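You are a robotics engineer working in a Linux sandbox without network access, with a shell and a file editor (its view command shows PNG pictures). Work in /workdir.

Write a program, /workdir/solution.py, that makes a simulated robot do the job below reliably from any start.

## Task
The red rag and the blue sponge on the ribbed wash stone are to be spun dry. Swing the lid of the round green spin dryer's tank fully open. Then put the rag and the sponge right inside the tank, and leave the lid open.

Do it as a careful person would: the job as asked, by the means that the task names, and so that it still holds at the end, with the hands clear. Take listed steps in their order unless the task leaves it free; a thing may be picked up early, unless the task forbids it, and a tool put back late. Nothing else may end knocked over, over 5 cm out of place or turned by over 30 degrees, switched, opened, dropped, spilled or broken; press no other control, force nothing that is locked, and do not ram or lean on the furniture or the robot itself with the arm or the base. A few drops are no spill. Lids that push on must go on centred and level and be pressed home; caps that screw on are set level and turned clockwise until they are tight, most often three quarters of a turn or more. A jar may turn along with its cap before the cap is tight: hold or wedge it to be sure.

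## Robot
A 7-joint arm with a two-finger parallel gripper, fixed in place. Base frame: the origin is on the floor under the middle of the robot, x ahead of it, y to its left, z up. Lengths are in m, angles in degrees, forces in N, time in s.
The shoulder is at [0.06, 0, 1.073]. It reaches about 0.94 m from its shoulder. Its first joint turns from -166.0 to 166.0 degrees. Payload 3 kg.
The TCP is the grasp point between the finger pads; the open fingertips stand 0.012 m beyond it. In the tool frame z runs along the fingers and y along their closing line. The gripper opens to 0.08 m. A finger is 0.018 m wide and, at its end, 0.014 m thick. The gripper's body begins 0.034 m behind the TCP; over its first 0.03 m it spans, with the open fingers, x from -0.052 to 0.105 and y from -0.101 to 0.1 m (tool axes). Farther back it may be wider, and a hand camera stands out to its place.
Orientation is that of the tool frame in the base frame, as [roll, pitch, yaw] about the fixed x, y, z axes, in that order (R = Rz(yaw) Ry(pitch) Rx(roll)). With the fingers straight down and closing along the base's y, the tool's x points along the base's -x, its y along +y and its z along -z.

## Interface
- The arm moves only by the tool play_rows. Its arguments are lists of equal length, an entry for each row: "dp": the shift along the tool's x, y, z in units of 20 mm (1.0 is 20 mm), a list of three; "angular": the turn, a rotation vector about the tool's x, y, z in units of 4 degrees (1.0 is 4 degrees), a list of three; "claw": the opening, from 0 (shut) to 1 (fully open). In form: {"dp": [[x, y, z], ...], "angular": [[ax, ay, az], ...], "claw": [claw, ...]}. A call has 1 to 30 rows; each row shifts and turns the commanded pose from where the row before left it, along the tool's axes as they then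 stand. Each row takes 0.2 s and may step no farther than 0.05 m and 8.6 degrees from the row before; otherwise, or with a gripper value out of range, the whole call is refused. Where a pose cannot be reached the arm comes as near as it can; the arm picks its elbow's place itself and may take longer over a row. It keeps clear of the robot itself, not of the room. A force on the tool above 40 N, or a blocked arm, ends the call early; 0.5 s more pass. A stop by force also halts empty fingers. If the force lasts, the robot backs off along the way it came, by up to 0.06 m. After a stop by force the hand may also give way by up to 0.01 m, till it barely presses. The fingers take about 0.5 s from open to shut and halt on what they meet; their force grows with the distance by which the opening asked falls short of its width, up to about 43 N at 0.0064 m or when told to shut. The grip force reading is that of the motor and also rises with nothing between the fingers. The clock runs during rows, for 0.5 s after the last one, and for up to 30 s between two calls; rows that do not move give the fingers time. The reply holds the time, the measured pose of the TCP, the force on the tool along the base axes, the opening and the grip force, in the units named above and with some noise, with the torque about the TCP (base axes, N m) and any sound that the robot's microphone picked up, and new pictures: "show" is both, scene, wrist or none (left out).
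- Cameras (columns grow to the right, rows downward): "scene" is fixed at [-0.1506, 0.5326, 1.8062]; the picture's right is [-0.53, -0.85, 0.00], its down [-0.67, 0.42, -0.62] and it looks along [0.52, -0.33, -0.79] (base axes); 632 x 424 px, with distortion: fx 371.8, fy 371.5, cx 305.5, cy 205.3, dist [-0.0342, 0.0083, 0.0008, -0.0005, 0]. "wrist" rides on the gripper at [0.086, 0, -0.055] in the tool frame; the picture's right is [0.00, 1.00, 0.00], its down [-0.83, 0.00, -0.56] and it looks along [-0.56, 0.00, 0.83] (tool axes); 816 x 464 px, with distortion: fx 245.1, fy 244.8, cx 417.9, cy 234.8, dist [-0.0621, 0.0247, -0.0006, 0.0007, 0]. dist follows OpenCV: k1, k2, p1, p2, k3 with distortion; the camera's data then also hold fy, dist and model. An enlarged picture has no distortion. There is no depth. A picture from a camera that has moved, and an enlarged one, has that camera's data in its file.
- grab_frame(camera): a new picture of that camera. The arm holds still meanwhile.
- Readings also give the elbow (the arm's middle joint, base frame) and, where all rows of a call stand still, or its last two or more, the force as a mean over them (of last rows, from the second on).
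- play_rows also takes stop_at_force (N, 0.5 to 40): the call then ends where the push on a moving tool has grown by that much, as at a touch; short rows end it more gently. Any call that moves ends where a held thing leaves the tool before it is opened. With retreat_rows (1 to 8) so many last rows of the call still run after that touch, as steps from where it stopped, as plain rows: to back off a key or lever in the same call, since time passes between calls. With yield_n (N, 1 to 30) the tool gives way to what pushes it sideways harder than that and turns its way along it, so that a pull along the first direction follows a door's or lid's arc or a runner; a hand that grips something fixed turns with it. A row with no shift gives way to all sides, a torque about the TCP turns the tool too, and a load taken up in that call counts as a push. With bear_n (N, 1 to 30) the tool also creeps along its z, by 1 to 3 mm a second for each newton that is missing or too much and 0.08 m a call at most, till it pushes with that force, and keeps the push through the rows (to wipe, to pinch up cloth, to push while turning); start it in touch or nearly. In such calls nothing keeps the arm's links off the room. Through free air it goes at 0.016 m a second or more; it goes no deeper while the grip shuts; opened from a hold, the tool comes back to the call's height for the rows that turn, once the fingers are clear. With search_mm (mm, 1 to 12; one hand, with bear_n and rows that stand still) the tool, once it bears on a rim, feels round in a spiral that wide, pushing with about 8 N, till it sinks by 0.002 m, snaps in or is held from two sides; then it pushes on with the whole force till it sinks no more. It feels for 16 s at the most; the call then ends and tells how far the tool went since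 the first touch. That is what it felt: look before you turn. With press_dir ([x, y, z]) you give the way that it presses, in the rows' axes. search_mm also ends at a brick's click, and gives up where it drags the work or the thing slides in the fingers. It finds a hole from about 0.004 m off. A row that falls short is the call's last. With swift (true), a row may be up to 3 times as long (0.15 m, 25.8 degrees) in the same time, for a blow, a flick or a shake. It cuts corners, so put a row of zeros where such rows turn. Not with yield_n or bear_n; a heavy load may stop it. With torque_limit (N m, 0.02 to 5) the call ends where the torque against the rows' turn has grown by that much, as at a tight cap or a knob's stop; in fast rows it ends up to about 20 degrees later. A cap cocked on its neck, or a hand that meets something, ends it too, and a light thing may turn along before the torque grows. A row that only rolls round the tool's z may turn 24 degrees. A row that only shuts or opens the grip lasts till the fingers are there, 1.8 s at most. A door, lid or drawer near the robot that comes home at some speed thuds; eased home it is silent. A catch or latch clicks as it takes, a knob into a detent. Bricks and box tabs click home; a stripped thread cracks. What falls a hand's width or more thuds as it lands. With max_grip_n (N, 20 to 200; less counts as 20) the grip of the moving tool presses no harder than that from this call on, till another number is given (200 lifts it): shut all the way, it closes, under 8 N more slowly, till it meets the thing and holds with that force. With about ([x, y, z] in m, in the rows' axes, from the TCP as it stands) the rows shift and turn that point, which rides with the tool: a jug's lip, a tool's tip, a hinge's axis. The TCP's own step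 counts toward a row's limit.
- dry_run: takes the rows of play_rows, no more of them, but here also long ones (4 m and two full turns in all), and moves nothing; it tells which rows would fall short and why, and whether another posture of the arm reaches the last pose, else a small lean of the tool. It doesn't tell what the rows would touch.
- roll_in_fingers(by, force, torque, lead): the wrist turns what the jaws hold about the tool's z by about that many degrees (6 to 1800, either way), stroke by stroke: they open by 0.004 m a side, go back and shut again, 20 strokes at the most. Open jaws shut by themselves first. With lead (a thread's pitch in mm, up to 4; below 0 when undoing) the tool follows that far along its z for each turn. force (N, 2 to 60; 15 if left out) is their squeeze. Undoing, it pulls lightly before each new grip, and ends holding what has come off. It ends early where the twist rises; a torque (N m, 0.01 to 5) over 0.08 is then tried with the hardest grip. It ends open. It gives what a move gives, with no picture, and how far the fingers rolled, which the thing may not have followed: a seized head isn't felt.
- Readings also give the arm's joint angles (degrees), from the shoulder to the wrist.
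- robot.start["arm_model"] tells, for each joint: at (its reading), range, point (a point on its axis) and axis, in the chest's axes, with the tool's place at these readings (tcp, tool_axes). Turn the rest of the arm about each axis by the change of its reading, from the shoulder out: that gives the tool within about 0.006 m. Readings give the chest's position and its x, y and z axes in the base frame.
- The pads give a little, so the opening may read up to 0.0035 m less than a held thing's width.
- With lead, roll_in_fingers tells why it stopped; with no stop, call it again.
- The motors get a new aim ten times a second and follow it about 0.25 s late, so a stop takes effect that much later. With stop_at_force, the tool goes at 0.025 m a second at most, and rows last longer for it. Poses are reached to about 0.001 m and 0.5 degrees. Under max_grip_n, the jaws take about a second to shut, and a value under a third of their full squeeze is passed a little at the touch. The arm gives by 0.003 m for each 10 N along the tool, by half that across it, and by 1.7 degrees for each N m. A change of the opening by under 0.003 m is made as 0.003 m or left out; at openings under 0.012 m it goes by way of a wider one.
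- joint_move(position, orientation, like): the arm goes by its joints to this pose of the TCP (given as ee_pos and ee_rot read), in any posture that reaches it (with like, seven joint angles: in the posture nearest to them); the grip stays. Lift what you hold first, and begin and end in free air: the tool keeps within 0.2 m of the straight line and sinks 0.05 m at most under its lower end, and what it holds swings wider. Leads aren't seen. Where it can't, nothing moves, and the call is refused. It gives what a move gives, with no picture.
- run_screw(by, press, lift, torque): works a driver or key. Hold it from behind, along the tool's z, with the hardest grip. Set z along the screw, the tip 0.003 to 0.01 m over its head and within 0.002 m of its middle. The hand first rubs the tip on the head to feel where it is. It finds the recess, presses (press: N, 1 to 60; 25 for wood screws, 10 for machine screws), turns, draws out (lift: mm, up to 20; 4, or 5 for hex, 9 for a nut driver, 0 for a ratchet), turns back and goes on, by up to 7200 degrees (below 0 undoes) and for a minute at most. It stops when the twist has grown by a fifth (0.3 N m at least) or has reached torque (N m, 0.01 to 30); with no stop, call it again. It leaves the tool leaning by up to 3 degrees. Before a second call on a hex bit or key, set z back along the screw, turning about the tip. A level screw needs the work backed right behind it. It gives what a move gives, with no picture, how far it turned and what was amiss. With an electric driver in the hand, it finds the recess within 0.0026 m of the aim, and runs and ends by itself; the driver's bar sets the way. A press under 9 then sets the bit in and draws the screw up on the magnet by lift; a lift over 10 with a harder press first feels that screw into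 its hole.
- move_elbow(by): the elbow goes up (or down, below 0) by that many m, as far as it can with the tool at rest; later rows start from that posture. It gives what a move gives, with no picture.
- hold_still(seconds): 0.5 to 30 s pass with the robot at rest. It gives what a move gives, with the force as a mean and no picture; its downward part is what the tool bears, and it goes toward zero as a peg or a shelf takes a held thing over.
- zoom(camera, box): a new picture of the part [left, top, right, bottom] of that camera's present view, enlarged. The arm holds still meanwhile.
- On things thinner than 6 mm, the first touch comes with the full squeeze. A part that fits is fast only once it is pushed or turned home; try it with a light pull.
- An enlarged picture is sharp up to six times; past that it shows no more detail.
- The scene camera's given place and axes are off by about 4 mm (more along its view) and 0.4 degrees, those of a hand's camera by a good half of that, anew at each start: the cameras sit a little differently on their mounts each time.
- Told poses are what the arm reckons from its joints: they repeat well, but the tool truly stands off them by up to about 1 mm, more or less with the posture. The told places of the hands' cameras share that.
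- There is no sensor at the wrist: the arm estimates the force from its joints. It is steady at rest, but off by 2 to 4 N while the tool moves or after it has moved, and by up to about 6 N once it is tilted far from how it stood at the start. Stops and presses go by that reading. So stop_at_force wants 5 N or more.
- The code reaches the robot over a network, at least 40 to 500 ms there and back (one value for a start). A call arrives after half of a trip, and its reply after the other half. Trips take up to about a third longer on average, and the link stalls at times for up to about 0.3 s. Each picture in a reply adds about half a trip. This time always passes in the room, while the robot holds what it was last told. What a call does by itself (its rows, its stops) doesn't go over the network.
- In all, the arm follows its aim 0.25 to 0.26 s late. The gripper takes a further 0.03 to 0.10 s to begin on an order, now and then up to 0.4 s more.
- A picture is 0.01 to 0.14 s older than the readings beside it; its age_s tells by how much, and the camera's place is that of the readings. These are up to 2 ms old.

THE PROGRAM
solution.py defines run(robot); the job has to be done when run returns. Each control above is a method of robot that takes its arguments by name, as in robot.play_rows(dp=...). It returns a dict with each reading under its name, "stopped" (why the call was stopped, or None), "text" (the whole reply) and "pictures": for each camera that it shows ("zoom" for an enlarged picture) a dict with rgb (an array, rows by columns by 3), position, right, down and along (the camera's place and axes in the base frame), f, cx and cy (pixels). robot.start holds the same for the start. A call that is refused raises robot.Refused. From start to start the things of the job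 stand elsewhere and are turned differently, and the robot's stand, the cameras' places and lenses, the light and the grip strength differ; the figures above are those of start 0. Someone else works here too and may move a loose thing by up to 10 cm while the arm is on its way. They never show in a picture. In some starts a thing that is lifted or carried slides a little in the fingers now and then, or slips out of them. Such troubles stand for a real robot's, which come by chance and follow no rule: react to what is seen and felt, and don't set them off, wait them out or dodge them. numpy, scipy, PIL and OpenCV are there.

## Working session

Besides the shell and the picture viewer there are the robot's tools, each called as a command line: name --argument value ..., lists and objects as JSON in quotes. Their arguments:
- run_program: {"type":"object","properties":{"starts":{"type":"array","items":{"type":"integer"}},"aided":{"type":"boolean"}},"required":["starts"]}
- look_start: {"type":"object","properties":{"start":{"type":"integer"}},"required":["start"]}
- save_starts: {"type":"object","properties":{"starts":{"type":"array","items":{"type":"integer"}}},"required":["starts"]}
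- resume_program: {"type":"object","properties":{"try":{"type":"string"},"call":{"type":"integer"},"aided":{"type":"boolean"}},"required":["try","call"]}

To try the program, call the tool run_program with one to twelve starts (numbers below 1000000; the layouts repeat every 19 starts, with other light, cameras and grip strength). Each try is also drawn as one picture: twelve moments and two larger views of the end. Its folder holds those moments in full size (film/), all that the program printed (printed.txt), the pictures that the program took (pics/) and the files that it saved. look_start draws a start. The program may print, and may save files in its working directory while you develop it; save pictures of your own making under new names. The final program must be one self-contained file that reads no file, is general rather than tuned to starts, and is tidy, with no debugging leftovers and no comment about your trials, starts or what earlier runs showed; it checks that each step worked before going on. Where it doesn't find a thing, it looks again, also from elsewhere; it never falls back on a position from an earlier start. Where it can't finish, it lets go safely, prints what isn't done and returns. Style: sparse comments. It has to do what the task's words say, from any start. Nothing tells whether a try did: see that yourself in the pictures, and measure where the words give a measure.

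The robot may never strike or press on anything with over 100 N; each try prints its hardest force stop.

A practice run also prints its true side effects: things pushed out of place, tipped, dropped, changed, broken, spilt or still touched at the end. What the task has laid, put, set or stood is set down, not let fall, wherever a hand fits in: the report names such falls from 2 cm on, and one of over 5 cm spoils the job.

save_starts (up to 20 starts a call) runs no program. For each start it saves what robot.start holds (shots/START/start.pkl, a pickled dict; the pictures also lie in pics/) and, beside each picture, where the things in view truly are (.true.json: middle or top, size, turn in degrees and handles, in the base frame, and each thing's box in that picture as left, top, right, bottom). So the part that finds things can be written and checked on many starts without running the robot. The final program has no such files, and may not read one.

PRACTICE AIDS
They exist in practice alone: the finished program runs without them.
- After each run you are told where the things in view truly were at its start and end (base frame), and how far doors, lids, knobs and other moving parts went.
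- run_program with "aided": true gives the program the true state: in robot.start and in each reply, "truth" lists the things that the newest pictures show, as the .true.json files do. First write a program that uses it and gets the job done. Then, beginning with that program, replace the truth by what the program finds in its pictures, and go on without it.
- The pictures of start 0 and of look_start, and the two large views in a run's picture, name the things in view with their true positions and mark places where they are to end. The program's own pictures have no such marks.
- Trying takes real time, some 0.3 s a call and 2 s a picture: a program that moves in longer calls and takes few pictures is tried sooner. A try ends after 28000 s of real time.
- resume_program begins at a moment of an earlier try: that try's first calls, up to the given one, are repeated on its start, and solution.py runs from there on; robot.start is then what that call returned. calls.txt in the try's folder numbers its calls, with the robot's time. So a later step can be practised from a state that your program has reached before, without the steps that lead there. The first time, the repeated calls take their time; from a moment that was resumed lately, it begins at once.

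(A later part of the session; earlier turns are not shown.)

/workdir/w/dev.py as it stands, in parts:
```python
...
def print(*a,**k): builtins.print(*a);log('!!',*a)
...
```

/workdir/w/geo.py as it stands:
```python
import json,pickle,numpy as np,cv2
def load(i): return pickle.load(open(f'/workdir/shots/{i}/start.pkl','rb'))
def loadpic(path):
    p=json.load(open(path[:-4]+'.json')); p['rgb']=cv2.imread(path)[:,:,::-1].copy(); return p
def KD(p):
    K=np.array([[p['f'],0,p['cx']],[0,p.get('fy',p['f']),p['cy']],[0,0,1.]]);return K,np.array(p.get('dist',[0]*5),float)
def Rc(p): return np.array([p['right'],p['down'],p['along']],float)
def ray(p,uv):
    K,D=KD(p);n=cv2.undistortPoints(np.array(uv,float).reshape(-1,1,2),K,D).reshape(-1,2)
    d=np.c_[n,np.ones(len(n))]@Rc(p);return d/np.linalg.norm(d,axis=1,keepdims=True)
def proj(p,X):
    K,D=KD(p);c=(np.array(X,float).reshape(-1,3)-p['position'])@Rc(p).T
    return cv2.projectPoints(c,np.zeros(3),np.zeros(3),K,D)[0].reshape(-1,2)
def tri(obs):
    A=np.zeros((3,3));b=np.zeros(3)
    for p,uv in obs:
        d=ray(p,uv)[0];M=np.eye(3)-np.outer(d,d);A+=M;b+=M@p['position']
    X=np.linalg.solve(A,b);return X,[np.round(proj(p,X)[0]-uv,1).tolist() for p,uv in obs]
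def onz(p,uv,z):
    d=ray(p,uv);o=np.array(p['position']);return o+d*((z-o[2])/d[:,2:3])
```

```bash
cd /workdir && ls runs | tail -20; ls runs/013_start0 runs/013_start0/pics | head -120; cat runs/013_start0/log.txt | head -150
```

```text
010_start113
010_start114
010_start115
010_start116
010_start117
010_start118
010_start119
010_start120
010_start121
010_start122
010_start123
011_start118
012_start0
012_start1
012_start2
012_start3
013_start0
013_start1
013_start2
013_start3
runs/013_start0:
calls.txt
film
film.png
log.txt
pics
printed.txt
solution.py
stone.png

runs/013_start0/pics:
000_scene.json
000_scene.png
000_wrist.json
000_wrist.png
002_wrist.json
002_wrist.png
005_wrist.json
005_wrist.png
007_wrist.json
007_wrist.png
020_wrist.json
020_wrist.png
023_wrist.json
023_wrist.png
036_wrist.json
036_wrist.png
044_wrist.json
044_wrist.png
048_wrist.json
048_wrist.png
052_wrist.json
052_wrist.png
055_wrist.json
055_wrist.png
059_wrist.json
059_wrist.png
061_wrist.json
061_wrist.png
077_wrist.json
077_wrist.png
082_wrist.json
082_wrist.png
085_wrist.json
085_wrist.png
088_wrist.json
088_wrist.png
104_wrist.json
104_wrist.png
109_wrist.json
109_wrist.png
111_wrist.json
111_wrist.png
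113_wrist.json
113_wrist.png
124_wrist.json
124_wrist.png
126_wrist.json
126_wrist.png
129_wrist.json
129_wrist.png
133_wrist.json
133_wrist.png
144_wrist.json
144_wrist.png
146_wrist.json
146_wrist.png
148_wrist.json
148_wrist.png
159_wrist.json
159_wrist.png
161_wrist.json
161_wrist.png
164_wrist.json
164_wrist.png
166_wrist.json
166_wrist.png
169_wrist.json
169_wrist.png
187_wrist.json
187_wrist.png
189_wrist.json
189_wrist.png
191_wrist.json
191_wrist.png
193_wrist.json
193_wrist.png
202_wrist.json
202_wrist.png
205_wrist.json
205_wrist.png
207_wrist.json
207_wrist.png
216_wrist.json
216_wrist.png
218_wrist.json
218_wrist.png
220_wrist.json
220_wrist.png
229_wrist.json
229_wrist.png
231_wrist.json
231_wrist.png
233_wrist.json
233_wrist.png
242_wrist.json
242_wrist.png
244_wrist.json
244_wrist.png
246_wrist.json
246_wrist.png
255_wrist.json
255_wrist.png
257_wrist.json
257_wrist.png
259_wrist.json
259_wrist.png
268_wrist.json
268_wrist.png
270_wrist.json
!! scenario 0 {'rag': (-0.04, 0.135, 0.95, 0, 0), 'sponge': (-0.2, 0.6, 0.845, 0, (15, -25)), 'lid': [14]}
  0.0 __init__<__init__        p[0.397, 0.112, 1.409] r[180, 0, 180] F[0.0, 0.0, 0.0] w0.0800 g0.1 q[8, -25, 6, 92, 3, 112, 15] 
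  3.1 find_dryer<open_lid      p[0.578, 0.168, 1.06] r[-180, 0, -172] F[-1.0, 0.6, -0.6] w0.0800 g0.1 q[9, 0, 9, 120, 0, 60, 10] 
  5.4 find_dryer<open_lid      p[0.604, -0.011, 1.06] r[-180, 0, -172] F[1.0, 0.4, -1.2] w0.0800 g0.0 q[0, 0, -1, 120, 0, 60, -10] 
# fit_lid [0.6803, 0.0928, 0.7199]
# find_handle ([0.5815, -0.0057, 0.7559], 44.91)
  7.8 find_dryer<open_lid      p[0.581, -0.005, 0.886] r[-180, 0, 135] F[0.2, -0.8, 0.2] w0.0800 g0.1 q[2, 12, -3, 133, 1, 34, 44] 
# find_handle ([0.5838, -0.0045, 0.7559], 45.26)
  9.3 find_dryer<open_lid      p[0.585, -0.004, 0.791] r[-180, 0, 136] F[-0.5, -1.0, -1.6] w0.0400 g0.0 q[2, 26, -2, 132, 2, 22, 42] 
 14.4 touch<find_dryer         p[0.584, -0.004, 0.734] r[-180, 0, 136] F[-1.5, 1.2, 7.3] w0.0400 g0.1 q[2, 35, -2, 129, 3, 16, 42] in row 22: the force on the tool changed by as much as
 15.6 touch<find_dryer         p[0.584, -0.004, 0.734] r[-180, 0, 136] F[1.3, 0.6, -0.7] w0.0400 g0.2 q[2, 35, -2, 129, 3, 16, 42] in row 3: the force on the tool changed by as much as 
 16.5 g<take_handle            p[0.584, -0.005, 0.759] r[-180, 0, 135] F[1.3, -0.9, -2.5] w0.0400 g0.2 q[2, 31, -2, 130, 3, 20, 42] 
 17.6 grip<take_handle         p[0.584, -0.005, 0.759] r[-180, 0, 135] F[1.0, -0.6, -2.4] w0.0134 g43.2 q[2, 31, -2, 130, 3, 20, 42] 
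 19.3 g<lift_lid               p[0.598, 0.009, 0.835] r[-180, 0, 135] F[2.7, -3.5, -9.6] w0.0138 g42.8 q[4, 21, -3, 130, 2, 29, 45] 
 20.4 grip<lift_lid            p[0.598, 0.01, 0.835] r[180, 0, 136] F[0.2, -1.1, -2.0] w0.0317 g0.1 q[4, 21, -3, 130, 2, 29, 44] 
 21.6 g<lift_lid               p[0.597, 0.01, 0.89] r[180, 0, 135] F[0.4, -0.3, -1.3] w0.0317 g0.1 q[4, 14, -3, 130, 1, 36, 45] 
 26.7 measure_lid<open_lid     p[0.583, -0.007, 1.033] r[-180, 43, -135] F[-0.1, 1.7, -3.6] w0.0797 g0.1 q[36, -11, -40, 142, 58, 30, -98] 
# lid_angle 13.0
!! That did not work: the lid is not up yet
 29.1 straighten               p[0.584, -0.007, 1.033] r[180, 43, -135] F[-0.5, -0.5, -2.8] w0.0797 g0.0 q[-5, -8, -1, 141, 65, 36, -102] 
 30.2 measure_lid<open_lid     p[0.581, -0.006, 1.032] r[180, 43, -135] F[-0.1, -0.4, -2.3] w0.0797 g0.1 q[-4, -8, -1, 141, 65, 36, -102] 
# lid_angle 13.0
 35.6 take_handle<lift_lid     p[0.597, 0.009, 0.869] r[180, 0, 135] F[0.0, -0.4, -0.7] w0.0397 g0.0 q[-25, 18, 25, 130, -14, 34, 55] 
 39.1 touch<take_handle        p[0.597, 0.008, 0.829] r[180, 0, 135] F[-0.3, -1.4, -0.8] w0.0397 g0.1 q[-22, 24, 22, 129, -18, 29, 58] 
 39.9 take_handle<lift_lid     p[0.598, 0.009, 0.83] r[-180, 0, 135] F[0.1, -1.5, -0.5] w0.0397 g0.0 q[-22, 24, 22, 129, -18, 30, 58] 
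 41.0 grip<take_handle         p[0.598, 0.009, 0.83] r[-180, 0, 135] F[2.0, 0.3, -0.2] w0.0138 g43.2 q[-22, 24, 22, 129, -18, 30, 59] 
 45.7 lift_lid<lift            p[0.711, 0.122, 1.006] r[-177, -2, 134] F[-4.3, -7.6, 0.8] w0.0138 g42.6 q[-11, 28, 26, 92, -13, 67, 64] 
 47.6 grip<lift_lid            p[0.711, 0.122, 1.006] r[-177, -2, 134] F[-0.4, -1.7, -0.6] w0.0317 g0.0 q[-11, 28, 26, 92, -12, 67, 64] 
 49.0 lift_lid<lift            p[0.711, 0.124, 1.056] r[180, 0, 136] F[-0.1, -1.6, -1.4] w0.0317 g0.0 q[-12, 23, 27, 92, -10, 67, 62] 
 54.3 measure_lid<open_lid     p[0.582, -0.005, 1.032] r[-180, 44, -135] F[0.0, -1.0, -3.1] w0.0800 g0.0 q[5, -9, -10, 142, 65, 34, -103] 
# lid_angle 54.0
 56.5 push_lid<open_lid        p[0.633, 0.045, 0.956] r[180, 43, -135] F[-1.1, 1.0, -1.7] w0.0000 g32.5 q[8, 8, -6, 132, 80, 29, -113] 
 59.8 push_lid<open_lid        p[0.787, 0.2, 1.052] r[180, 43, -135] F[-1.1, -2.4, -3.3] w0.0000 g33.2 q[18, 25, -4, 99, 52, 28, -72] 
# angle_to 88.5
 64.9 push_lid<open_lid        p[0.8, 0.213, 1.053] r[-180, 43, -134] F[0.5, 0.5, -2.8] w0.0000 g33.0 q[19, 27, -5, 95, 51, 28, -69] in row 22: the force on the tool changed by as much as
# angle_to 91.6
 66.6 push_lid<open_lid        p[0.744, 0.157, 1.052] r[180, 43, -135] F[-0.3, 0.3, -2.3] w0.0000 g32.5 q[15, 16, -3, 110, 58, 27, -80] 
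 69.0 measure_lid<open_lid     p[0.581, -0.007, 1.033] r[180, 43, -135] F[0.0, 2.1, -2.8] w0.0800 g0.1 q[5, -9, -10, 142, 64, 34, -102] 
# lid_angle 95.0
 73.2 look_over<find_stone     p[0.296, 0.31, 1.281] r[-180, 0, -112] F[1.6, -1.1, -1.2] w0.0800 g0.1 q[8, -35, 30, 116, 17, 96, -33] 
 75.3 straighten<look_over     p[0.296, 0.31, 1.281] r[180, 0, -112] F[0.7, -2.0, -0.8] w0.0800 g0.0 q[51, -29, 1, 116, 1, 92, -16] 
 77.5 look_over<find_stone     p[0.11, 0.387, 1.279] r[-180, 0, -112] F[0.5, -0.9, -0.9] w0.0800 g0.0 q[56, -31, 19, 116, 9, 93, 5] 
 79.0 straighten<look_over     p[0.11, 0.387, 1.279] r[-180, 0, -112] F[-0.4, 0.2, 0.8] w0.0800 g0.0 q[80, -29, 2, 116, 1, 92, 14] 
# intersect ([0.2653, 0.5513, 0.8084], 0.0001)
# intersect ([0.2092, 0.3505, 0.8299], 0.0)
# find_stone ([0.2606, 0.4876, 0.8114], 0.025)
 81.5 look_over<locate         p[0.322, 0.321, 1.232] r[-180, 0, -112] F[0.1, -0.4, -0.9] w0.0800 g0.0 q[71, -27, -16, 121, -7, 85, -10] 
 83.1 straighten<look_over     p[0.322, 0.321, 1.232] r[-180, 0, -112] F[-0.8, -0.6, -0.6] w0.0800 g0.0 q[50, -26, 1, 121, 0, 84, -17] 
 86.2 look_over<locate         p[0.252, 0.586, 1.072] r[-180, 0, -111] F[-1.1, -0.9, -1.5] w0.0800 g0.1 q[58, 12, 15, 103, -4, 65, 5] 
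 87.5 straighten<look_over     p[0.252, 0.586, 1.072] r[-180, 0, -111] F[0.3, -0.8, -1.9] w0.0800 g0.1 q[71, 12, 1, 103, 0, 65, 3] 
# intersect ([0.2664, 0.5599, 0.7963], 0.002)
# approach ([0.2664, 0.5599, 0.8234], 'z', [0.0, 0.0, -1.0], 'head', 45, 'gap', 0.1024, 'depth', [0.2446])
 90.0 pick_rag<pick            p[0.266, 0.56, 0.862] r[180, 0, -135] F[0.1, 0.5, -0.6] w0.0640 g0.1 q[72, 26, -3, 117, 2, 38, 23] 
 94.2 touch<pinch              p[0.267, 0.56, 0.822] r[-180, 0, -135] F[0.0, -0.9, 1.7] w0.0640 g0.1 q[72, 30, -2, 117, 2, 33, 23] in row 16: the force on the tool changed by as much as
 95.4 touch<pinch              p[0.266, 0.56, 0.822] r[-180, 0, -135] F[0.5, 0.0, 0.7] w0.0640 g0.1 q[72, 30, -2, 117, 2, 33, 23] in row 3: the force on the tool changed by as much as 
 96.5 grip<pinch               p[0.266, 0.56, 0.822] r[-180, 0, -135] F[-0.5, -1.3, 5.2] w0.0640 g0.1 q[72, 30, -2, 117, 2, 33, 24] 
 99.0 grip<pinch               p[0.267, 0.561, 0.822] r[-180, 0, -135] F[-1.1, 0.7, 4.5] w0.0026 g42.5 q[72, 30, -2, 117, 2, 33, 23] 
102.7 carry<carry              p[0.266, 0.56, 1.119] r[-180, 0, -135] F[-0.7, -1.2, -1.4] w0.0026 g43.2 q[70, 7, 0, 103, 0, 70, 25] 
106.3 carry<stow               p[0.557, 0.16, 1.119] r[180, 0, -135] F[-0.8, -0.9, -2.2] w0.0026 g42.9 q[48, -7, -29, 119, -4, 68, -24] 
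108.6 carry<stow               p[0.557, 0.16, 0.969] r[180, 0, -135] F[0.3, 0.6, -0.6] w0.0026 g42.6 q[46, 4, -28, 131, 2, 46, -29] 
110.1 carry<stow               p[0.557, 0.161, 0.951] r[-180, 0, -135] F[0.9, -0.7, 0.1] w0.0026 g43.3 q[46, 6, -28, 132, 3, 43, -30] 
112.0 grip<carry               p[0.557, 0.161, 0.951] r[-180, 0, -135] F[0.9, -0.7, 0.3] w0.0755 g0.1 q[46, 6, -28, 132, 3, 43, -30] 
113.3 carry<stow               p[0.557, 0.16, 1.05] r[180, 0, -135] F[1.0, -0.5, -1.0] w0.0755 g0.1 q[45, -3, -27, 125, -2, 58, -26] 
114.8 grip<carry               p[0.557, 0.16, 1.05] r[180, 0, -135] F[0.9, -0.7, -0.7] w0.0000 g30.1 q[45, -3, -27, 125, -2, 58, -26] 
!! That did not work: HOOK let the rag go
116.8 straighten<<module>      p[0.557, 0.16, 1.05] r[180, 0, -135] F[0.7, -0.8, -0.4] w0.0000 g30.1 q[29, -3, -11, 125, -1, 58, -27] 
120.7 look_over<locate         p[0.1, 0.413, 1.231] r[-180, 0, -112] F[2.1, -1.4, -2.9] w0.0800 g0.1 q[53, -29, 24, 121, 11, 86, 6] 
122.4 straighten<look_over     p[0.1, 0.413, 1.231] r[-179, 0, -112] F[-0.5, -1.3, -0.8] w0.0800 g0.0 q[82, -26, 2, 121, 0, 84, 16] 
125.2 look_over<locate         p[0.277, 0.431, 1.011] r[180, 0, -113] F[-0.2, -0.1, -1.1] w0.0800 g0.2 q[72, -7, -8, 136, -1, 51, -3] 
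126.5 straighten<look_over     p[0.277, 0.431, 1.011] r[180, 0, -113] F[-0.1, -0.3, -1.1] w0.0800 g0.0 q[66, -7, -2, 136, 0, 51, -4] 
# intersect ([0.2087, 0.3535, 0.8296], 0.0021)
# fit_sponge ([0.2107, 0.3525, 0.8269], -45.0, 0.031)
# approach ([0.2107, 0.3525, 0.8281], 'z', [-0.0616, -0.0616, -0.9962], 'head', -45, 'gap', 0.0127, 'depth', [0.1491])
131.0 pick_sponge<pick         p[0.214, 0.357, 0.892] r[-175, 0, 135] F[0.1, 0.0, -1.1] w0.0800 g0.0 q[54, -5, 12, 155, 5, 36, 107] 
# fit_sponge ([0.2095, 0.3573, 0.8269], -45.0, 0.031)
132.2 pick_sponge<pick         p[0.213, 0.358, 0.87] r[-175, 0, 135] F[0.0, -1.3, 0.5] w0.0800 g0.1 q[54, -2, 13, 155, 5, 31, 107] 
136.7 touch<pick_sponge        p[0.211, 0.355, 0.824] r[-175, 0, 135] F[1.3, -0.4, -1.9] w0.0800 g0.1 q[54, 7, 12, 156, 1, 22, 110] in row 18: the force on the tool changed by as much as
137.8 touch<pick_sponge        p[0.211, 0.356, 0.824] r[-175, 0, 135] F[0.8, 0.2, -2.8] w0.0800 g0.0 q[54, 7, 12, 155, 0, 23, 110] in row 2: the force on the tool changed by as much as 
138.7 pick_sponge<pick         p[0.211, 0.355, 0.827] r[-175, 0, 135] F[1.6, -1.1, -2.0] w0.0800 g0.1 q[54, 6, 12, 156, 1, 23, 110] 
143.1 grip<pick_sponge         p[0.211, 0.355, 0.827] r[-175, 0, 135] F[0.8, -2.1, -1.7] w0.0282 g12.9 q[54, 6, 13, 155, 2, 24, 109] 
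145.4 carry<carry              p[0.21, 0.355, 0.972] r[-175, 0, 135] F[-0.5, -0.7, -1.0] w0.0240 g17.9 q[53, -18, 14, 152, 8, 50, 106] 
147.2 carry<stow               p[0.115, 0.376, 0.972] r[-154, 13, 142] F[0.0, -2.9, 0.1] w0.0240 g17.9 q[34, -5, 46, 136, 5, 77, 119] 
149.3 carry<stow               p[0.115, 0.376, 0.864] r[-154, 13, 142] F[-1.6, -0.5, -0.4] w0.0240 g18.0 q[-32, -23, 114, 138, 24, 65, 104] 
151.0 carry<stow               p[0.114, 0.376, 0.846] r[-154, 13, 142] F[-1.0, -1.5, -1.2] w0.0240 g17.4 q[-40, -23, 122, 138, 23, 62, 104] 
152.9 grip<carry               p[0.114, 0.376, 0.846] r[-154, 14, 141] F[-0.7, -0.4, -1.7] w0.0746 g0.1 q[-39, -23, 122, 138, 23, 62, 105] 
154.2 carry<stow               p[0.114, 0.376, 0.946] r[-154, 14, 141] F[-0.9, -1.3, 0.2] w0.0746 g0.1 q[-7, -17, 87, 137, 16, 75, 109] 
158.9 grip<carry               p[0.114, 0.376, 0.946] r[-154, 14, 141] F[-1.0, -0.7, 0.2] w0.0000 g13.9 q[-7, -17, 87, 137, 16, 75, 109] 
!! That did not work: HOOK let the sponge go
160.2 rise                     p[0.115, 0.376, 1.001] r[-154, 14, 141] F[-1.7, -0.9, -1.4] w0.0000 g13.4 q[3, -24, 74, 133, 20, 85, 104] 
162.0 straighten<<module>      p[0.114, 0.376, 1.0] r[-154, 14, 141] F[-2.7, -2.6, 0.2] w0.0000 g13.1 q[36, -8, 44, 134, 6, 81, 118] 
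167.7 look_in_tank<in_tank     p[0.667, 0.08, 1.034] r[180, 0, -134] F[0.1, -0.4, -2.8] w0.0800 g0.0 q[0, 13, 8, 107, -2, 60, -37] 
# holds ('rag', False)
169.3 look_in_tank<in_tank     p[0.623, 0.121, 1.036] r[-180, 0, -135] F[0.1, -1.4, 1.1] w0.0800 g0.0 q[2, 7, 10, 116, -2, 58, -32] 
# holds ('rag', False)
170.8 look_in_tank<pick        p[0.667, 0.078, 1.036] r[-180, 0, -135] F[-0.3, 0.1, -1.4] w0.0800 g0.0 q[0, 13, 8, 107, -2, 60, -36] 
174.6 pick_rag_from_rim<pick   p[0.52, 0.131, 0.757] r[180, 0, 167] F[0.6, -1.7, -0.6] w0.0640 g0.1 q[9, 27, 5, 139, -9, 14, 36] 
178.8 touch<pinch              p[0.52, 0.131, 0.712] r[180, 0, 167] F[-1.1, -1.6, 3.2] w0.0640 g0.6 q[11, 35, 3, 136, -10, 10, 36] in row 18: the force on the tool changed by as much as
180.0 touch<pinch              p[0.52, 0.131, 0.712] r[180, 0, 167] F[-0.3, -1.6, 0.8] w0.0640 g0.8 q[11, 35, 3, 136, -10, 10, 36] in row 3: the force on the tool changed by as much as 
181.1 grip<pinch               p[0.521, 0.132, 0.712] r[180, 0, 167] F[-2.4, -0.8, 7.0] w0.0637 g0.1 q[11, 35, 3, 136, -10, 10, 36] 
182.1 grip<pinch               p[0.521, 0.131, 0.712] r[-180, 0, 167] F[0.7, -1.0, 0.3] w0.0397 g0.0 q[12, 35, 3, 136, -10, 10, 37] in row 1: the force on the tool passed its limit at 40
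186.9 carry<carry              p[0.521, 0.132, 1.122] r[-180, 0, 167] F[0.8, -1.3, -1.7] w0.0000 g33.5 q[7, -14, 8, 126, 2, 68, 28] 
!! That did not work: the rag is not in the fingers
188.1 straighten<<module>      p[0.521, 0.132, 1.122] r[-180, 0, 167] F[0.8, -1.1, -1.6] w0.0000 g33.6 q[14, -14, 2, 126, 0, 68, 29] 
190.8 look_in_tank<in_tank     p[0.667, 0.079, 1.036] r[-180, 0, -134] F[-0.4, -1.4, 1.0] w0.0800 g0.0 q[8, 13, 0, 107, 0, 60, -38] 
# holds ('sponge', False)
192.3 look_in_tank<in_tank     p[0.624, 0.121, 1.036] r[-180, 0, -135] F[-1.1, -1.0, -1.9] w0.0800 g0.0 q[11, 7, 2, 115, 0, 58, -32] 
# holds ('sponge', False)
196.1 look_over<locate         p[0.266, 0.343, 1.232] r[180, 0, -112] F[-0.4, -1.8, -0.6] w0.0800 g0.0 q[32, -31, 20, 123, 10, 86, -18] 
197.8 straighten<look_over     p[0.266, 0.343, 1.232] r[180, 0, -113] F[0.1, -1.3, -1.0] w0.0800 g0.1 q[60, -28, -1, 123, 0, 85, -8] 
200.4 look_over<locate         p[0.155, 0.457, 1.011] r[180, 0, -104] F[-0.6, -1.0, 1.1] w0.0800 g0.0 q[66, -10, 12, 139, 3, 51, 0] 
201.5 straighten<look_over     p[0.155, 0.457, 1.011] r[180, 0, -104] F[-1.0, -2.3, 0.8] w0.0800 g0.1 q[78, -9, 0, 139, 0, 51, 2] 
# intersect ([0.1091, 0.3634, 0.8131], 0.0012)
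# fit_sponge ([0.114, 0.3608, 0.8269], -33.7, 0.031)
# approach ([0.114, 0.3608, 0.8361], 'z', [-0.1342, -0.2013, -0.9703], 'head', -34, 'gap', -0.0092, 'depth', [0.0931])
# approach ([0.0929, 0.3292, 0.8384], 'z', [-0.373, -0.2782, -0.8851], 'head', -119, 'gap', -0.0083, 'depth', [0.0578])
208.2 slide_sponge<pick_sponge p[0.094, 0.329, 0.884] r[-169, 26, 61] F[-0.8, -2.4, 0.5] w0.0000 g33.3 q[118, -6, -42, 154, 17, 53, -175] 
212.1 touch<slide_sponge       p[0.092, 0.33, 0.84] r[-169, 26, 61] F[-0.6, -2.9, 1.8] w0.0000 g33.2 q[118, 5, -40, 153, 28, 48, -184] 
214.2 slide_sponge<pick_sponge p[0.128, 0.384, 0.84] r[-169, 26, 61] F[-0.8, -3.0, 1.9] w0.0000 g33.1 q[116, 15, -41, 141, 32, 56, -190] 
215.5 slide_sponge<pick_sponge p[0.129, 0.384, 0.94] r[-169, 25, 61] F[-0.7, -1.2, 0.0] w0.0000 g33.8 q[116, -4, -43, 141, 15, 65, -174] 
!! That did not work: the sponge lay too near the rim
216.8 rise                     p[0.129, 0.384, 1.0] r[-169, 26, 61] F[-0.9, -0.7, 0.2] w0.0000 g33.4 q[118, -12, -44, 138, 9, 73, -167] 
219.0 straighten<<module>      p[0.129, 0.384, 1.0] r[-169, 26, 61] F[-1.0, -1.0, 1.4] w0.0000 g33.5 q[72, -8, 1, 138, 16, 75, -174] 
225.8 look_in_tank<in_tank     p[0.604, 0.132, 1.037] r[-177, 6, -86] F[0.4, -0.8, -0.3] w0.0800 g0.0 q[36, 2, -24, 122, 9, 52, -87] 
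227.9 look_in_tank<in_tank     p[0.667, 0.078, 1.037] r[180, 0, -135] F[-0.1, -0.1, -2.8] w0.0800 g0.0 q[39, 15, -34, 107, 10, 61, -44] 
# holds ('rag', False)
229.4 look_in_tank<in_tank     p[0.623, 0.122, 1.036] r[-180, 0, -135] F[0.4, -0.9, -1.3] w0.0800 g0.1 q[43, 8, -32, 116, 4, 58, -36] 
# holds ('rag', False)
231.0 look_in_tank<pick        p[0.666, 0.078, 1.035] r[180, 0, -135] F[-0.7, -0.2, 0.4] w0.0800 g0.2 q[38, 15, -33, 107, 9, 61, -44] 
234.8 pick_rag_from_rim<pick   p[0.518, 0.128, 0.758] r[-180, 0, 168] F[0.0, -0.6, -1.0] w0.0640 g0.1 q[38, 29, -18, 138, 30, 17, 6] 
239.0 touch<pinch              p[0.518, 0.128, 0.712] r[180, 0, 168] F[1.0, -0.8, -0.9] w0.0640 g0.0 q[33, 36, -11, 135, 34, 12, 2] in row 18: the force on the tool changed by as much as
240.2 touch<pinch              p[0.518, 0.128, 0.712] r[180, 0, 168] F[1.1, -1.0, -0.7] w0.0640 g0.1 q[33, 36, -11, 134, 34, 12, 2] in row 3: the force on the tool changed by as much as 
241.3 grip<pinch               p[0.519, 0.128, 0.712] r[-180, 0, 168] F[-1.0, -1.1, 6.7] w0.0640 g0.1 q[33, 36, -11, 134, 34, 12, 2] 
242.2 grip<pinch               p[0.519, 0.128, 0.712] r[180, 0, 168] F[0.8, -1.1, -0.1] w0.0467 g0.1 q[32, 36, -11, 134, 34, 12, 2] in row 1: the force on the tool passed its limit at 40
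247.1 carry<carry              p[0.519, 0.128, 1.122] r[180, 0, 168] F[-1.4, -0.6, -1.6] w0.0000 g33.4 q[49, -17, -30, 127, -9, 68, 35] 
!! That did not work: the rag is not in the fingers
249.0 straighten<<module>      p[0.519, 0.128, 1.122] r[180, 0, 168] F[0.1, -0.8, -1.9] w0.0000 g33.2 q[15, -14, 0, 127, 0, 68, 28] 
251.7 look_in_tank<in_tank     p[0.666, 0.079, 1.036] r[-180, 0, -135] F[-0.2, -0.9, 0.0] w0.0797 g0.0 q[9, 13, -2, 107, 0, 60, -38] 
# holds ('sponge', False)
253.3 look_in_tank<in_tank     p[0.624, 0.12, 1.036] r[-180, 0, -135] F[0.5, 0.2, -1.2] w0.0797 g0.1 q[12, 6, 0, 116, 0, 57, -33] 
# holds ('sponge', False)
257.6 look_over<locate         p[0.156, 0.39, 1.232] r[180, 0, -112] F[-1.8, -0.5, -0.2] w0.0797 g0.0 q[37, -33, 29, 122, 16, 88, -7] 
259.5 straighten<look_over     p[0.155, 0.39, 1.232] r[180, 0, -112] F[0.5, -1.7, -0.8] w0.0797 g0.0 q[74, -28, 2, 123, 1, 85, 7] 
262.1 look_over<locate         p[0.216, 0.484, 1.011] r[-180, 0, -106] F[-0.6, -0.4, -1.2] w0.0797 g0.0 q[70, -2, 2, 131, 0, 52, -2] 
# intersect ([0.1486, 0.4135, 0.8286], 0.0006)
# fit_sponge ([0.1506, 0.4135, 0.8269], -34.5, 0.031)
# approach ([0.1506, 0.4135, 0.8317], 'z', [-0.0885, -0.129, -0.9877], 'head', -34, 'gap', 0.0147, 'depth', [0.1555])
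266.6 pick_sponge<pick         p[0.156, 0.422, 0.896] r[-171, 0, 145] F[-1.0, 0.0, -0.8] w0.0797 g0.1 q[65, 2, 11, 144, 4, 42, 108] 
# fit_sponge ([0.1484, 0.4185, 0.8269], -35.2, 0.031)
267.8 pick_sponge<pick         p[0.154, 0.422, 0.873] r[-171, 0, 145] F[-0.2, -1.4, -0.2] w0.0797 g0.1 q[65, 5, 11, 144, 3, 39, 108] 
272.0 touch<pick_sponge        p[0.15, 0.416, 0.827] r[-171, 0, 145] F[0.0, -1.5, 0.5] w0.0794 g0.1 q[71, 11, 6, 146, 5, 31, 107] in row 17: the force on the tool changed by as much as
```

```bash
cd /workdir && sed -n 355,700p w/main.py
```

```text
    def places(thing, least, most):
        for patch in grid.patches(grid.clean(seen & has_colour(thing, colour), 0.01), least):
            around = grid.grow(patch, 0.04) & ~grid.grow(patch, 0.015) & seen
            if grid.area(patch) < most and around.any() and grey[around].mean() > 0.65:
                yield grid.points[patch].mean(0)

    sponge = next(places(SPONGE, 0.002, 0.016), None)
    if sponge is None:
        return None
    rags = sorted(places(RAG, 0.008, 1.5 * RAG_SIDE ** 2), key=lambda rag: np.linalg.norm(rag - sponge))
    return (sponge + 2 * rags[0]) / 3 if rags and np.linalg.norm(rags[0] - sponge) < 0.4 else sponge


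class Stone:
    """The wash stone, seen from above: its height, its colour and the room inside its rim."""

    def __init__(self, pictures, middle):
        self.middle, self.height = middle, middle[2]
        self.grid = grid = Grid(middle + RIM_RISE * UP, 0.5, 0.004)
        views = [p.sample(grid.points) for p in pictures]
        near = np.linalg.norm(level(middle) - grid.points * (1, 1, 0), axis=2) < 0.22
        greys = np.vstack([colour[seen & near & is_grey(colour)] for colour, seen in views])
        if len(greys) < 500:
            raise Trouble("the wash stone is not seen")
        tone = np.median(greys, axis=0)
        self.cast = greenness(tone)
        top = np.any([seen for _, seen in views], axis=0)
        for colour, seen in views:
            off = colour - tone
            stony = (abs(greenness(off)) < 0.08) & (abs(blueness(off)) < 0.11) & (off[..., 1] > -0.9)
            top &= stony | ~seen
        top = ndimage.binary_fill_holes(~grid.clean(~top, 0.008))
        patches = grid.patches(grid.clean(top, 0.06), 0.1)
        if not patches:
            raise Trouble("the wash stone's outline is not seen")
        self.inset = ndimage.distance_transform_edt(np.pad(convex(patches[0]), 1))[1:-1, 1:-1] * grid.cell

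    def depth(self, points):
        """How far points lie inside the stone's outer edge."""
        index = (points[..., :2] - self.grid.points[0, 0, :2]) / self.grid.cell
        return ndimage.map_coordinates(self.inset, np.moveaxis(index, -1, 0), order=1)

    def clearance(self, points):
        """How far points are from the rounded rim."""
        radius = RIM_WIDTH / 2
        inward = np.maximum(self.depth(points) - radius, 0)
        upward = np.maximum(points[:, 2] - (self.height + RIM_RISE - radius), 0)
        return np.hypot(inward, upward) - radius

    def patch(self, picture, thing, grid):
        """The largest patch of the thing's colour over the stone, or None."""
        colour, seen = picture.sample(grid.points)
        mask = seen & has_colour(thing, colour, self.cast)
        rise = (self.height + RIM_RISE - picture.origin[2]) / (grid.points[0, 0, 2] - picture.origin[2])
        mask &= self.depth(picture.origin + (grid.points - picture.origin) * rise) > 0.012
        patches = grid.patches(grid.clean(mask, 0.004), 0.0015)
        return patches[0] if patches else None

    def sight(self, picture, thing):
        """Where the thing's middle shows on the stone's floor, or None."""
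        grid = Grid(self.middle, 0.45, 0.002)
        patch = self.patch(picture, thing, grid)
        return None if patch is None else grid.points[patch].mean(0)


def fit_sponge(picture, stone, middle, heights=SPONGE_SIZE):
    """The sponge's middle, long direction and standing height, from the outline of its base."""
    fits = []
    for height in heights:
        base = max(middle[2] - height / 2, stone.height)
        if base < stone.height + 0.012:
            base = stone.height
        grids = [Grid(at_height(middle, z), 0.2, 0.001) for z in (base + 0.002, base + height - 0.002)]
        patches = [stone.patch(picture, SPONGE, grid) for grid in grids]
        if any(p is None for p in patches) or grids[0].area(patches[0] & patches[1]) < 0.001:
            continue
        centre, along, length, width = grids[0].rectangle(patches[0] & patches[1])
        expected = [side for side in SPONGE_SIZE if side != height]
        error = np.linalg.norm([length - expected[0], width - expected[1], (base - stone.height) / 2,
                                base + height / 2 - middle[2]])
        fits.append((error, at_height(centre, base + height / 2), along, height))
    if not fits:
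        raise Trouble("the sponge is not where it was seen")
    return min(fits, key=lambda fit: fit[0])[1:]


# ---------------------------------------------------------------- moving

class Arm:
    def __init__(self, robot):
        self.robot = robot
        start = robot.start
        model = start["arm_model"]
        chest, origin = np.array(start["chest axes"]).T, np.array(start["chest position"])
        self.rest, self.limits = np.array(model["at"]), np.array(model["range"])
        self.pivots = np.array(model["point"]) @ chest.T + origin
        self.spindles = np.array([unit(chest @ axis) for axis in model["axis"]])
        self.rest_position = chest @ model["tcp"] + origin
        self.rest_axes = Rotation.from_matrix(chest @ np.array(model["tool_axes"]).T).as_matrix()
        self.shoulder = self.pivots[0]
        self.opening = min(start["gripper_width"], MAX_OPENING)
        self.note(start)

    def note(self, reply):
        self.reply = reply
        self.position = np.array(reply["ee_pos"], float)
        self.axes = Rotation.from_euler("xyz", reply["ee_rot"], degrees=True).as_matrix()
        self.joints = np.array(reply["joint angles"], float)
        self.width = reply["gripper_width"]
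        return reply

    def outward(self, point):
        return unit(level(point - self.shoulder))

    def twist(self, position, axes):
        """The hand's heading from straight outward, counted the way that the last joint winds."""
        return wrap(bearing(-axes[:, 0]) - bearing(self.outward(position)) - 45) + 45

    def forward(self, joints):
        """The tool's place and axes, and each joint's place and axis."""
        turns = Rotation.from_rotvec(self.spindles * np.radians(joints - self.rest)[:, None]).as_matrix()
        spin, shift, pivots, spindles = np.eye(3), np.zeros(3), [], []
        for pivot, spindle, step in zip(self.pivots, self.spindles, turns):
            pivots.append(spin @ pivot + shift)
            spindles.append(spin @ spindle)
            shift, spin = shift + spin @ (pivot - step @ pivot), spin @ step
        return spin @ self.rest_position + shift, spin @ self.rest_axes, pivots, spindles

    def inverse(self, position, axes):
        """Joint angles for a pose with the elbow on top, and how far they miss it."""
        seed = np.array([bearing(self.outward(position)), 25, 0, 100, 0, 55, -self.twist(position, axes)])
        low, high = self.limits[:, 0] + 2, self.limits[:, 1] - 2
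        low[3] = 35

        def miss(joints):
            p, r, _, _ = self.forward(joints)
            return np.r_[p - position, 0.3 * Rotation.from_matrix(r @ axes.T).as_rotvec(), 1e-4 * joints[2]]

        fit = least_squares(miss, np.clip(seed, low + 1, high - 1), bounds=(low, high), max_nfev=60)
        return fit.x, np.linalg.norm(fit.fun[:6])

    def reaches(self, position, axes):
        return -120 < self.twist(position, axes) < 175 and self.inverse(position, axes)[1] < 0.002

    def hull(self, joints):
        """Points on the surface of the hand, the wrist and the forearm."""
        position, axes, pivots, spindles = self.forward(joints)
        wrist, along, side = pivots[4], spindles[4], spindles[5]
        across = np.cross(side, along)
        hub = [ring(wrist + side * d, across, along, r)
               for d, r in ((-0.047, 0.045), (0.0, 0.05), (0.04, 0.05), (0.09, 0.048), (0.115, 0.035))]
        strut = [ring(wrist - along * d + side * 0.1, across, side, 0.032) for d in (0.03, 0.07, 0.11)]
        forearm = [ring(wrist - along * d, across, side, 0.055) for d in (0.03, 0.07, 0.11, 0.21)]
        return np.vstack(hub + strut + forearm + [position + HAND @ axes.T])

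    def follow(self, poses, step=0.035, opening=None, **options):
        """Goes through the poses in straight lines; tells whether nothing stopped it."""
        if opening is not None:
            self.opening = opening
        shifts, turns = [], []
        position, axes = self.position, self.axes
        for target, target_axes in poses:
            swing = (self.twist(target, target_axes) - self.twist(position, axes)
                     + wrap(bearing(self.outward(target)) - bearing(self.outward(position))))
            lean = Rotation.from_matrix(axes.T @ turn(UP, -swing) @ target_axes).as_rotvec()
            degrees = abs(swing) + np.degrees(np.linalg.norm(lean))
            count = int(max(np.linalg.norm(target - position) / step, degrees / 8)) + 1
            frames = [turn(UP, swing * part) @ axes @ Rotation.from_rotvec(lean * part).as_matrix()
                      for part in np.linspace(0, 1, count + 1)]
            for now, then in zip(frames, frames[1:]):
                shifts.append((now.T @ (target - position) / count / 0.02).tolist())
                turns.append((np.degrees(Rotation.from_matrix(now.T @ then).as_rotvec()) / 4).tolist())
            position, axes = target, target_axes
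        for i in range(0, len(shifts), 30):
            rows = shifts[i:i + 30]
            claw = [self.opening / MAX_OPENING] * len(rows)
            if self.note(self.robot.play_rows(dp=rows, angular=turns[i:i + 30], claw=claw, **options))["stopped"]:
                return False
        return True

    def move(self, position, axes=None, via=(), **options):
        """A move through free air."""
        self.follow([*via, (position, self.axes if axes is None else axes)], **options)
        if np.linalg.norm(self.position - position) > 0.015:
            raise Trouble(f"the arm did not get there ({self.reply['stopped']})")

    def touch(self, position, axes, step=0.003):
        """Creeps towards a place; tells whether it met something, twice at the same spot."""
        last = None
        for _ in range(5):
            if self.follow([(position, axes)], step=step, stop_at_force=6):
                return False
            if last is not None and np.linalg.norm(self.position - last) < 0.002:
                break
            last = self.position
        return True

    def grip(self, opening, rows=1, **options):
        self.opening = opening
        still = [[0, 0, 0]] * rows
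        self.note(self.robot.play_rows(dp=still, angular=still, claw=[opening / MAX_OPENING] * rows, **options))

    def straighten(self):
        """Brings the elbow back on top, with the tool at rest."""
        joints, miss = self.inverse(self.position, self.axes)
        if miss < 0.003 and abs(joints - self.joints).max() > 8:
            with suppress(self.robot.Refused):
                self.note(self.robot.joint_move(position=self.reply["ee_pos"], orientation=self.reply["ee_rot"],
                                                like=joints.tolist()))

    def picture(self, reply, camera):
        picture = Picture(reply["pictures"][camera])
        if camera == "wrist":
            picture.hide_hand(self.position, self.axes, self.width)
        return picture

    def look(self, camera="wrist"):
        return self.picture(self.robot.grab_frame(camera=camera), camera)

    def look_from(self, position, axes, **options):
        self.move(position, axes, **options)
        return self.look()


# ---------------------------------------------------------------- the job

class Job:
    def __init__(self, robot):
        self.arm = arm = Arm(robot)
        self.first = [arm.picture(robot.start, camera) for camera in ("wrist", "scene")]
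        self.dryer = self.stone = self.placing = self.source = None
        self.astray = set()
        self.asides = cycle((-0.12, 0.12, -0.06, 0.06))

    def search(self, spot, name):
        """Yields places from the first pictures, then from a look round."""
        arm = self.arm
        for picture in self.first:
            place = spot(picture)
            if place is not None:
                yield place
        for heading in sorted(range(-25, 76, 25), key=lambda h: abs(h - bearing(arm.outward(arm.position)))):
            ahead = turn(UP, heading)[:, 0]
            place = spot(arm.look_from(arm.shoulder + 0.42 * ahead + 0.22 * UP, facing(ahead)))
            if place is not None:
                yield place
        raise Trouble(f"the {name} is not found")

    def find_dryer(self):
        """Measures the shut lid by sight, and its height by touch on both sides of the handle."""
        arm = self.arm
        for middle in self.search(spot_lid, "spin dryer"):
            try:
                ahead = arm.outward(middle)
                stands = [middle - 0.08 * ahead + side * np.cross(UP, ahead) + 0.34 * UP for side in (0.09, -0.09)]
                pictures = [arm.look_from(stand, facing(ahead), opening=MAX_OPENING) for stand in stands]
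                top = fit_lid(pictures, middle)
                handle, back = find_handle(pictures[1], top)
                arm.move(handle + 0.13 * UP, self.across_handle(back))
                arm.straighten()
                handle, back = find_handle(arm.look(), top)
                axes = self.across_handle(back)
                arm.move(handle + 0.035 * UP, axes, opening=0.04)
                felt = arm.touch(at_height(handle, top[2] + FINGERTIP - 0.02), axes)
                if not felt or abs(arm.position[2] - FINGERTIP - top[2]) > 0.018:
                    raise Trouble("the lid is not felt where it was seen")
                self.dryer = Dryer(at_height(top, arm.position[2] - FINGERTIP), handle, back)
                return
            except Trouble as trouble:
                print("Looking again:", trouble)
                arm.move(at_height(arm.position, max(arm.position[2], middle[2] + 0.34)))

    def across_handle(self, back):
        """The tool's axes with the jaws across the bar and the wrist well within its range."""
        along = np.cross(UP, back)
        return facing(along if along @ self.arm.outward(self.arm.position) > -0.2 else -along)

    def take_handle(self, angle, axes):
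        """Grips the bar and returns the lid's angle at which it was found."""
        arm, dryer = self.arm, self.dryer
        bar = dryer.swung(dryer.handle, angle)
        if np.linalg.norm(arm.position - bar) > 0.05:
            via = [(at_height(bar, max(arm.position[2], bar[2] + 0.1)), axes)]
            arm.move(bar + 0.04 * UP, axes, via=via, opening=0.04)
            if arm.touch(bar, axes):
                raise Trouble("the fingers met something above the handle")
        for guess in (angle, angle + 1.5, angle - 1.5):
            arm.move(dryer.swung(dryer.handle, guess) + 0.001 * UP, axes)
            arm.grip(0.0)
            if 0.008 < arm.width < 0.022:
                return guess
            arm.grip(0.04)
        raise Trouble("the fingers missed the handle")

    def lift_lid(self, angle):
        """Raises the lid by its handle, as far as a hand from above reaches with ease."""
        arm, dryer = self.arm, self.dryer
        axes = self.across_handle(dryer.back)
        angle = self.take_handle(angle, axes)
        held = dryer.swung(arm.position, -angle)
        arm.follow([(dryer.swung(held, a), axes) for a in np.linspace(angle, 56, 21)[1:]], yield_n=5)
        arm.grip(0.032)
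        arm.move(arm.position + 0.055 * UP, axes, step=0.02)

    def measure_lid(self):
        """The lid's angle, seen from in front of it."""
        arm, dryer = self.arm, self.dryer
        for before, aside, pitch in ((0.14, 0.0, 43), (0.14, 0.1, 25), (0.17, -0.05, 10)):
            stand = dryer.top - before * dryer.back + aside * dryer.axis + 0.31 * UP
            via = [(at_height(stand, max(arm.position[2], stand[2])), arm.axes)]
            angle = dryer.lid_angle(arm.look_from(stand, facing(dryer.back, pitch), via=via, opening=MAX_OPENING))
            if angle is not None:
                return angle
        raise Trouble("the lid is not seen")

    def push_lid(self, angle):
        """Pushes the lid's underside up to its stop; tells whether the stop was felt."""
        arm, dryer = self.arm, self.dryer
        axes = facing(dryer.back, 43)
        spot = dryer.mouth - (LID_RADIUS - 0.03) * dryer.back
        tip = axes @ (-0.009, 0, FINGERTIP)

        def arc(first, last, count):
            return [(dryer.swung(spot, a) - tip, axes) for a in np.linspace(first, last, count)]

        (begin, _), *way = arc(min(angle - 7, LID_OPEN - 10), LID_OPEN - 3.5, 14)
        arm.move(begin, axes, via=[(begin - 0.05 * axes[:, 2], axes)], step=0.02, opening=0.0)
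        arm.follow(way)
        reached, home = dryer.angle_to(arm.position + tip, spot), False
        for force in (8, 14, 22):
            felt = not arm.follow(arc(reached, LID_OPEN + 4, 4)[1:], step=0.001, stop_at_force=force)
            reached = dryer.angle_to(arm.position + tip, spot)
            home = felt and reached > LID_OPEN - 2
            if home or not felt:
                break
        arm.move(arm.position - 0.08 * dryer.back, axes, step=0.02)
        return home

    def open_lid(self):
        angle = 0.0 if self.dryer is None else self.measure_lid()
        if angle < 4:
            self.find_dryer()
            angle = 0.0
        if angle < 48:
            self.lift_lid(angle)
```

```bash
cd /workdir && cat w/mont.py; python3 w/mont.py /tmp/m.png 2 1.0 runs/013_start0/pics/109_wrist.png runs/013_start0/pics/111_wrist.png runs/013_start0/pics/124_wrist.png runs/013_start0/pics/246_wrist.png; ls runs/013_start0/pics | tail -8
```

```text
import sys
from PIL import Image, ImageDraw
out,cols,scale=sys.argv[1],int(sys.argv[2]),float(sys.argv[3]);fs=sys.argv[4:]
ims=[Image.open(f).convert('RGB') for f in fs]
ims=[i.resize((int(i.width*scale),int(i.height*scale)),Image.LANCZOS) for i in ims]
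W=max(i.width for i in ims);H=max(i.height for i in ims)
im=Image.new('RGB',(W*cols,H*((len(ims)+cols-1)//cols)))
for j,(p,f) in enumerate(zip(ims,fs)):
    ImageDraw.Draw(p).text((3,3),'/'.join(f.split('/')[-3:]).replace('pics/',''),fill=(255,255,0));im.paste(p,((j%cols)*W,(j//cols)*H))
im.save(out)
280_wrist.json
280_wrist.png
282_wrist.json
282_wrist.png
285_wrist.json
285_wrist.png
293_wrist.json
293_wrist.png
```

View /tmp/m.png

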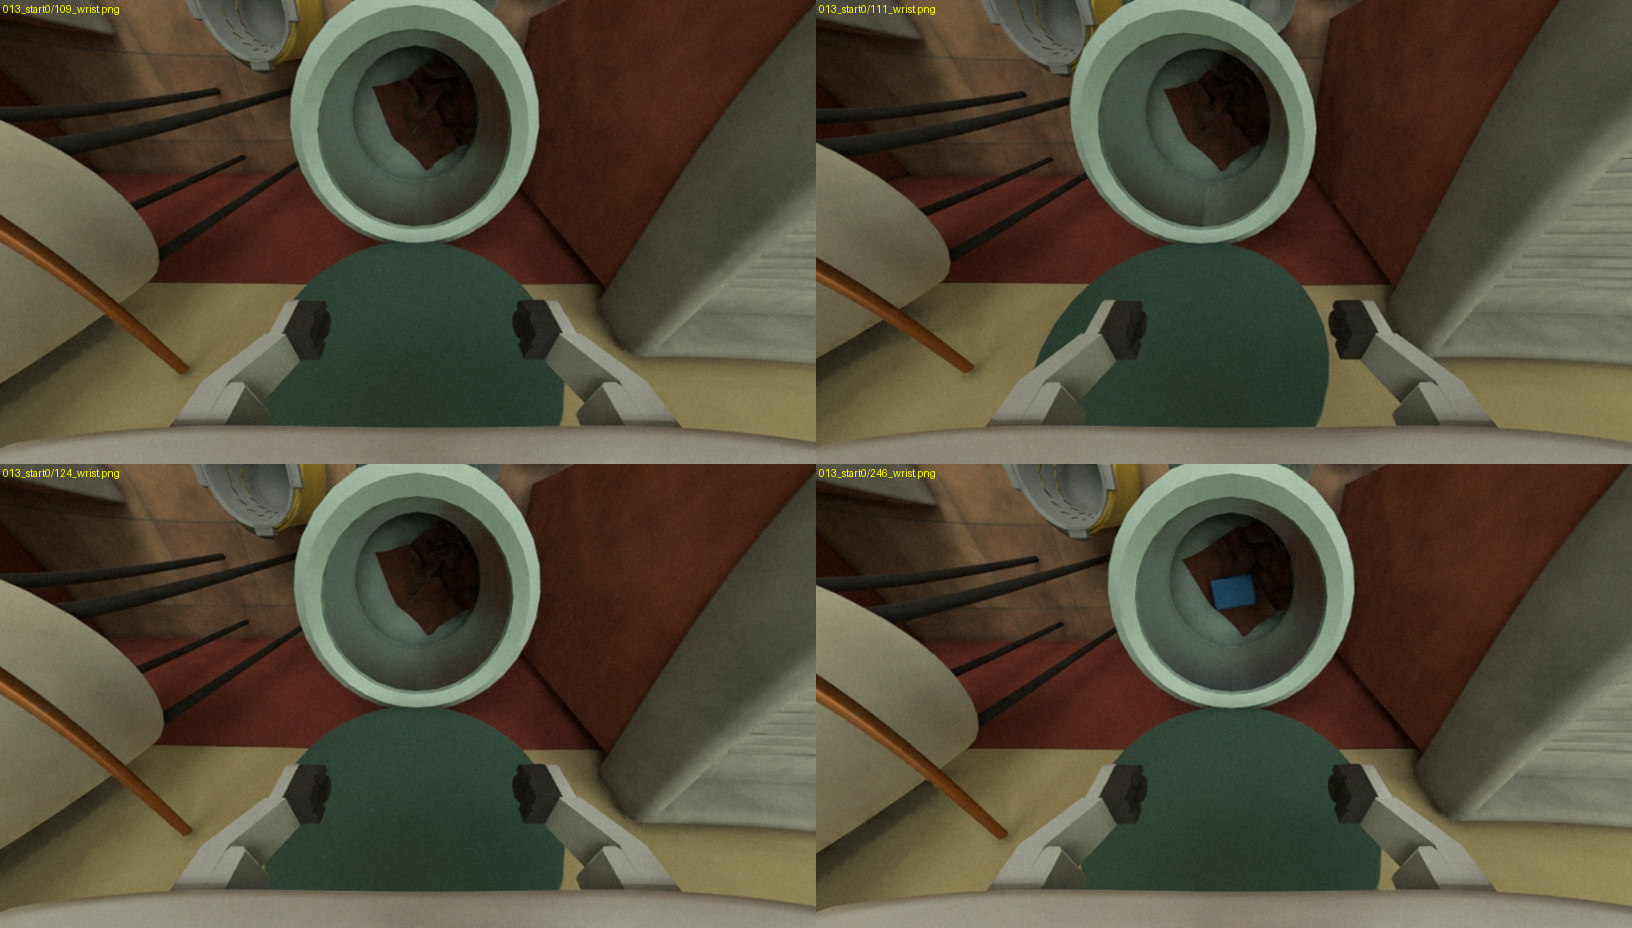

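```bash
cd /workdir/w && cat > rim1.py <<'E'
import sys,json,numpy as np,cv2
from PIL import Image
import main as M
def load(f):
    d=json.load(open(f.replace('.png','.json')))
    d=dict(d); d['rgb']=np.array(Image.open(f).convert('RGB'))
    return d
if __name__=='__main__':
    f='../runs/013_start0/pics/109_wrist.png'
    d=load(f); print({k:v for k,v in d.items() if k!='rgb'})
E
python3 rim1.py; cat col.py | head -30
```

```text
{'position': [0.6061, 0.0192, 1.0876], 'right': [-0.7129, 0.7012, 0.0054], 'down': [0.5805, 0.5858, 0.5656], 'along': [0.3934, 0.4064, -0.8247], 'f': 245.1, 'cx': 417.9, 'cy': 234.8, 'fy': 244.8, 'dist': [-0.0621, 0.0247, -0.0006, 0.0007, 0], 'model': 'radial', 'age_s': 0.07}
from geo import *
import sys
def tr(i):
    T={}
    for c in('scene','wrist'):
        for t in json.load(open(f'/workdir/shots/{i}/pics/000_{c}.true.json'))['things']: T[t['name']]=t
    return T
if __name__=='__main__':
  u=np.array([.7071,.7071,0]);v=np.array([-.7071,.7071,0]);rng=np.random.default_rng(0)
  out={}
  for i in range(39):
    d=load(i);T=tr(i);c=np.array(T['spin dryer lid']['centre'])*[1,1,0]
    def box(u0,u1,v0,v1,z): return c+rng.uniform(u0,u1,(300,1))*u+rng.uniform(v0,v1,(300,1))*v+[0,0,z]
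    S=dict(lid=box(-.06,.12,-.11,.11,.72),handle=box(-.139,-.135,-.03,.03,.757),rag=box(-.06,.13,.53,.71,.81),sponge=box(-.168,-.128,.49,.55,.84),stone=box(-.2,.2,.77,.85,.81),wall=box(.31,.311,.3,.6,1.0))
    for cam in('scene','wrist'):
        p=d['pictures'][cam];im=cv2.GaussianBlur(p['rgb'].astype(np.float32),(0,0),1.0);L=np.log(im+4)
        for n,X in S.items():
            q=np.round(proj(p,X)).astype(int);ok=(q[:,0]>=0)&(q[:,1]>=0)&(q[:,0]<im.shape[1])&(q[:,1]<(im.shape[0] if cam=='scene' else 290))
            if ok.sum()<100: continue
            l=L[q[ok,1],q[ok,0]];f=np.c_[l[:,1]-l[:,0],l[:,2]-l[:,1],im[q[ok,1],q[ok,0],1]]
            out.setdefault((cam,n),[]).append(np.percentile(f,[5,50,95],axis=0))
  for k,a in sorted(out.items()):
    a=np.array(a);print(k,len(a),' | '.join('%s p5min %.2f med %.2f..%.2f p95max %.2f'%(n,a[:,0,j].min(),a[:,1,j].min(),a[:,1,j].max(),a[:,2,j].max()) for j,n in enumerate(('G/R','B/G','G'))))
  print({tuple(np.round(tr(i)['spin dryer lid']['centre'],2).tolist()+np.round(np.array(tr(i)['sponge']['centre'])-tr(i)['spin dryer lid']['centre'],2).tolist()) for i in range(39)})
```

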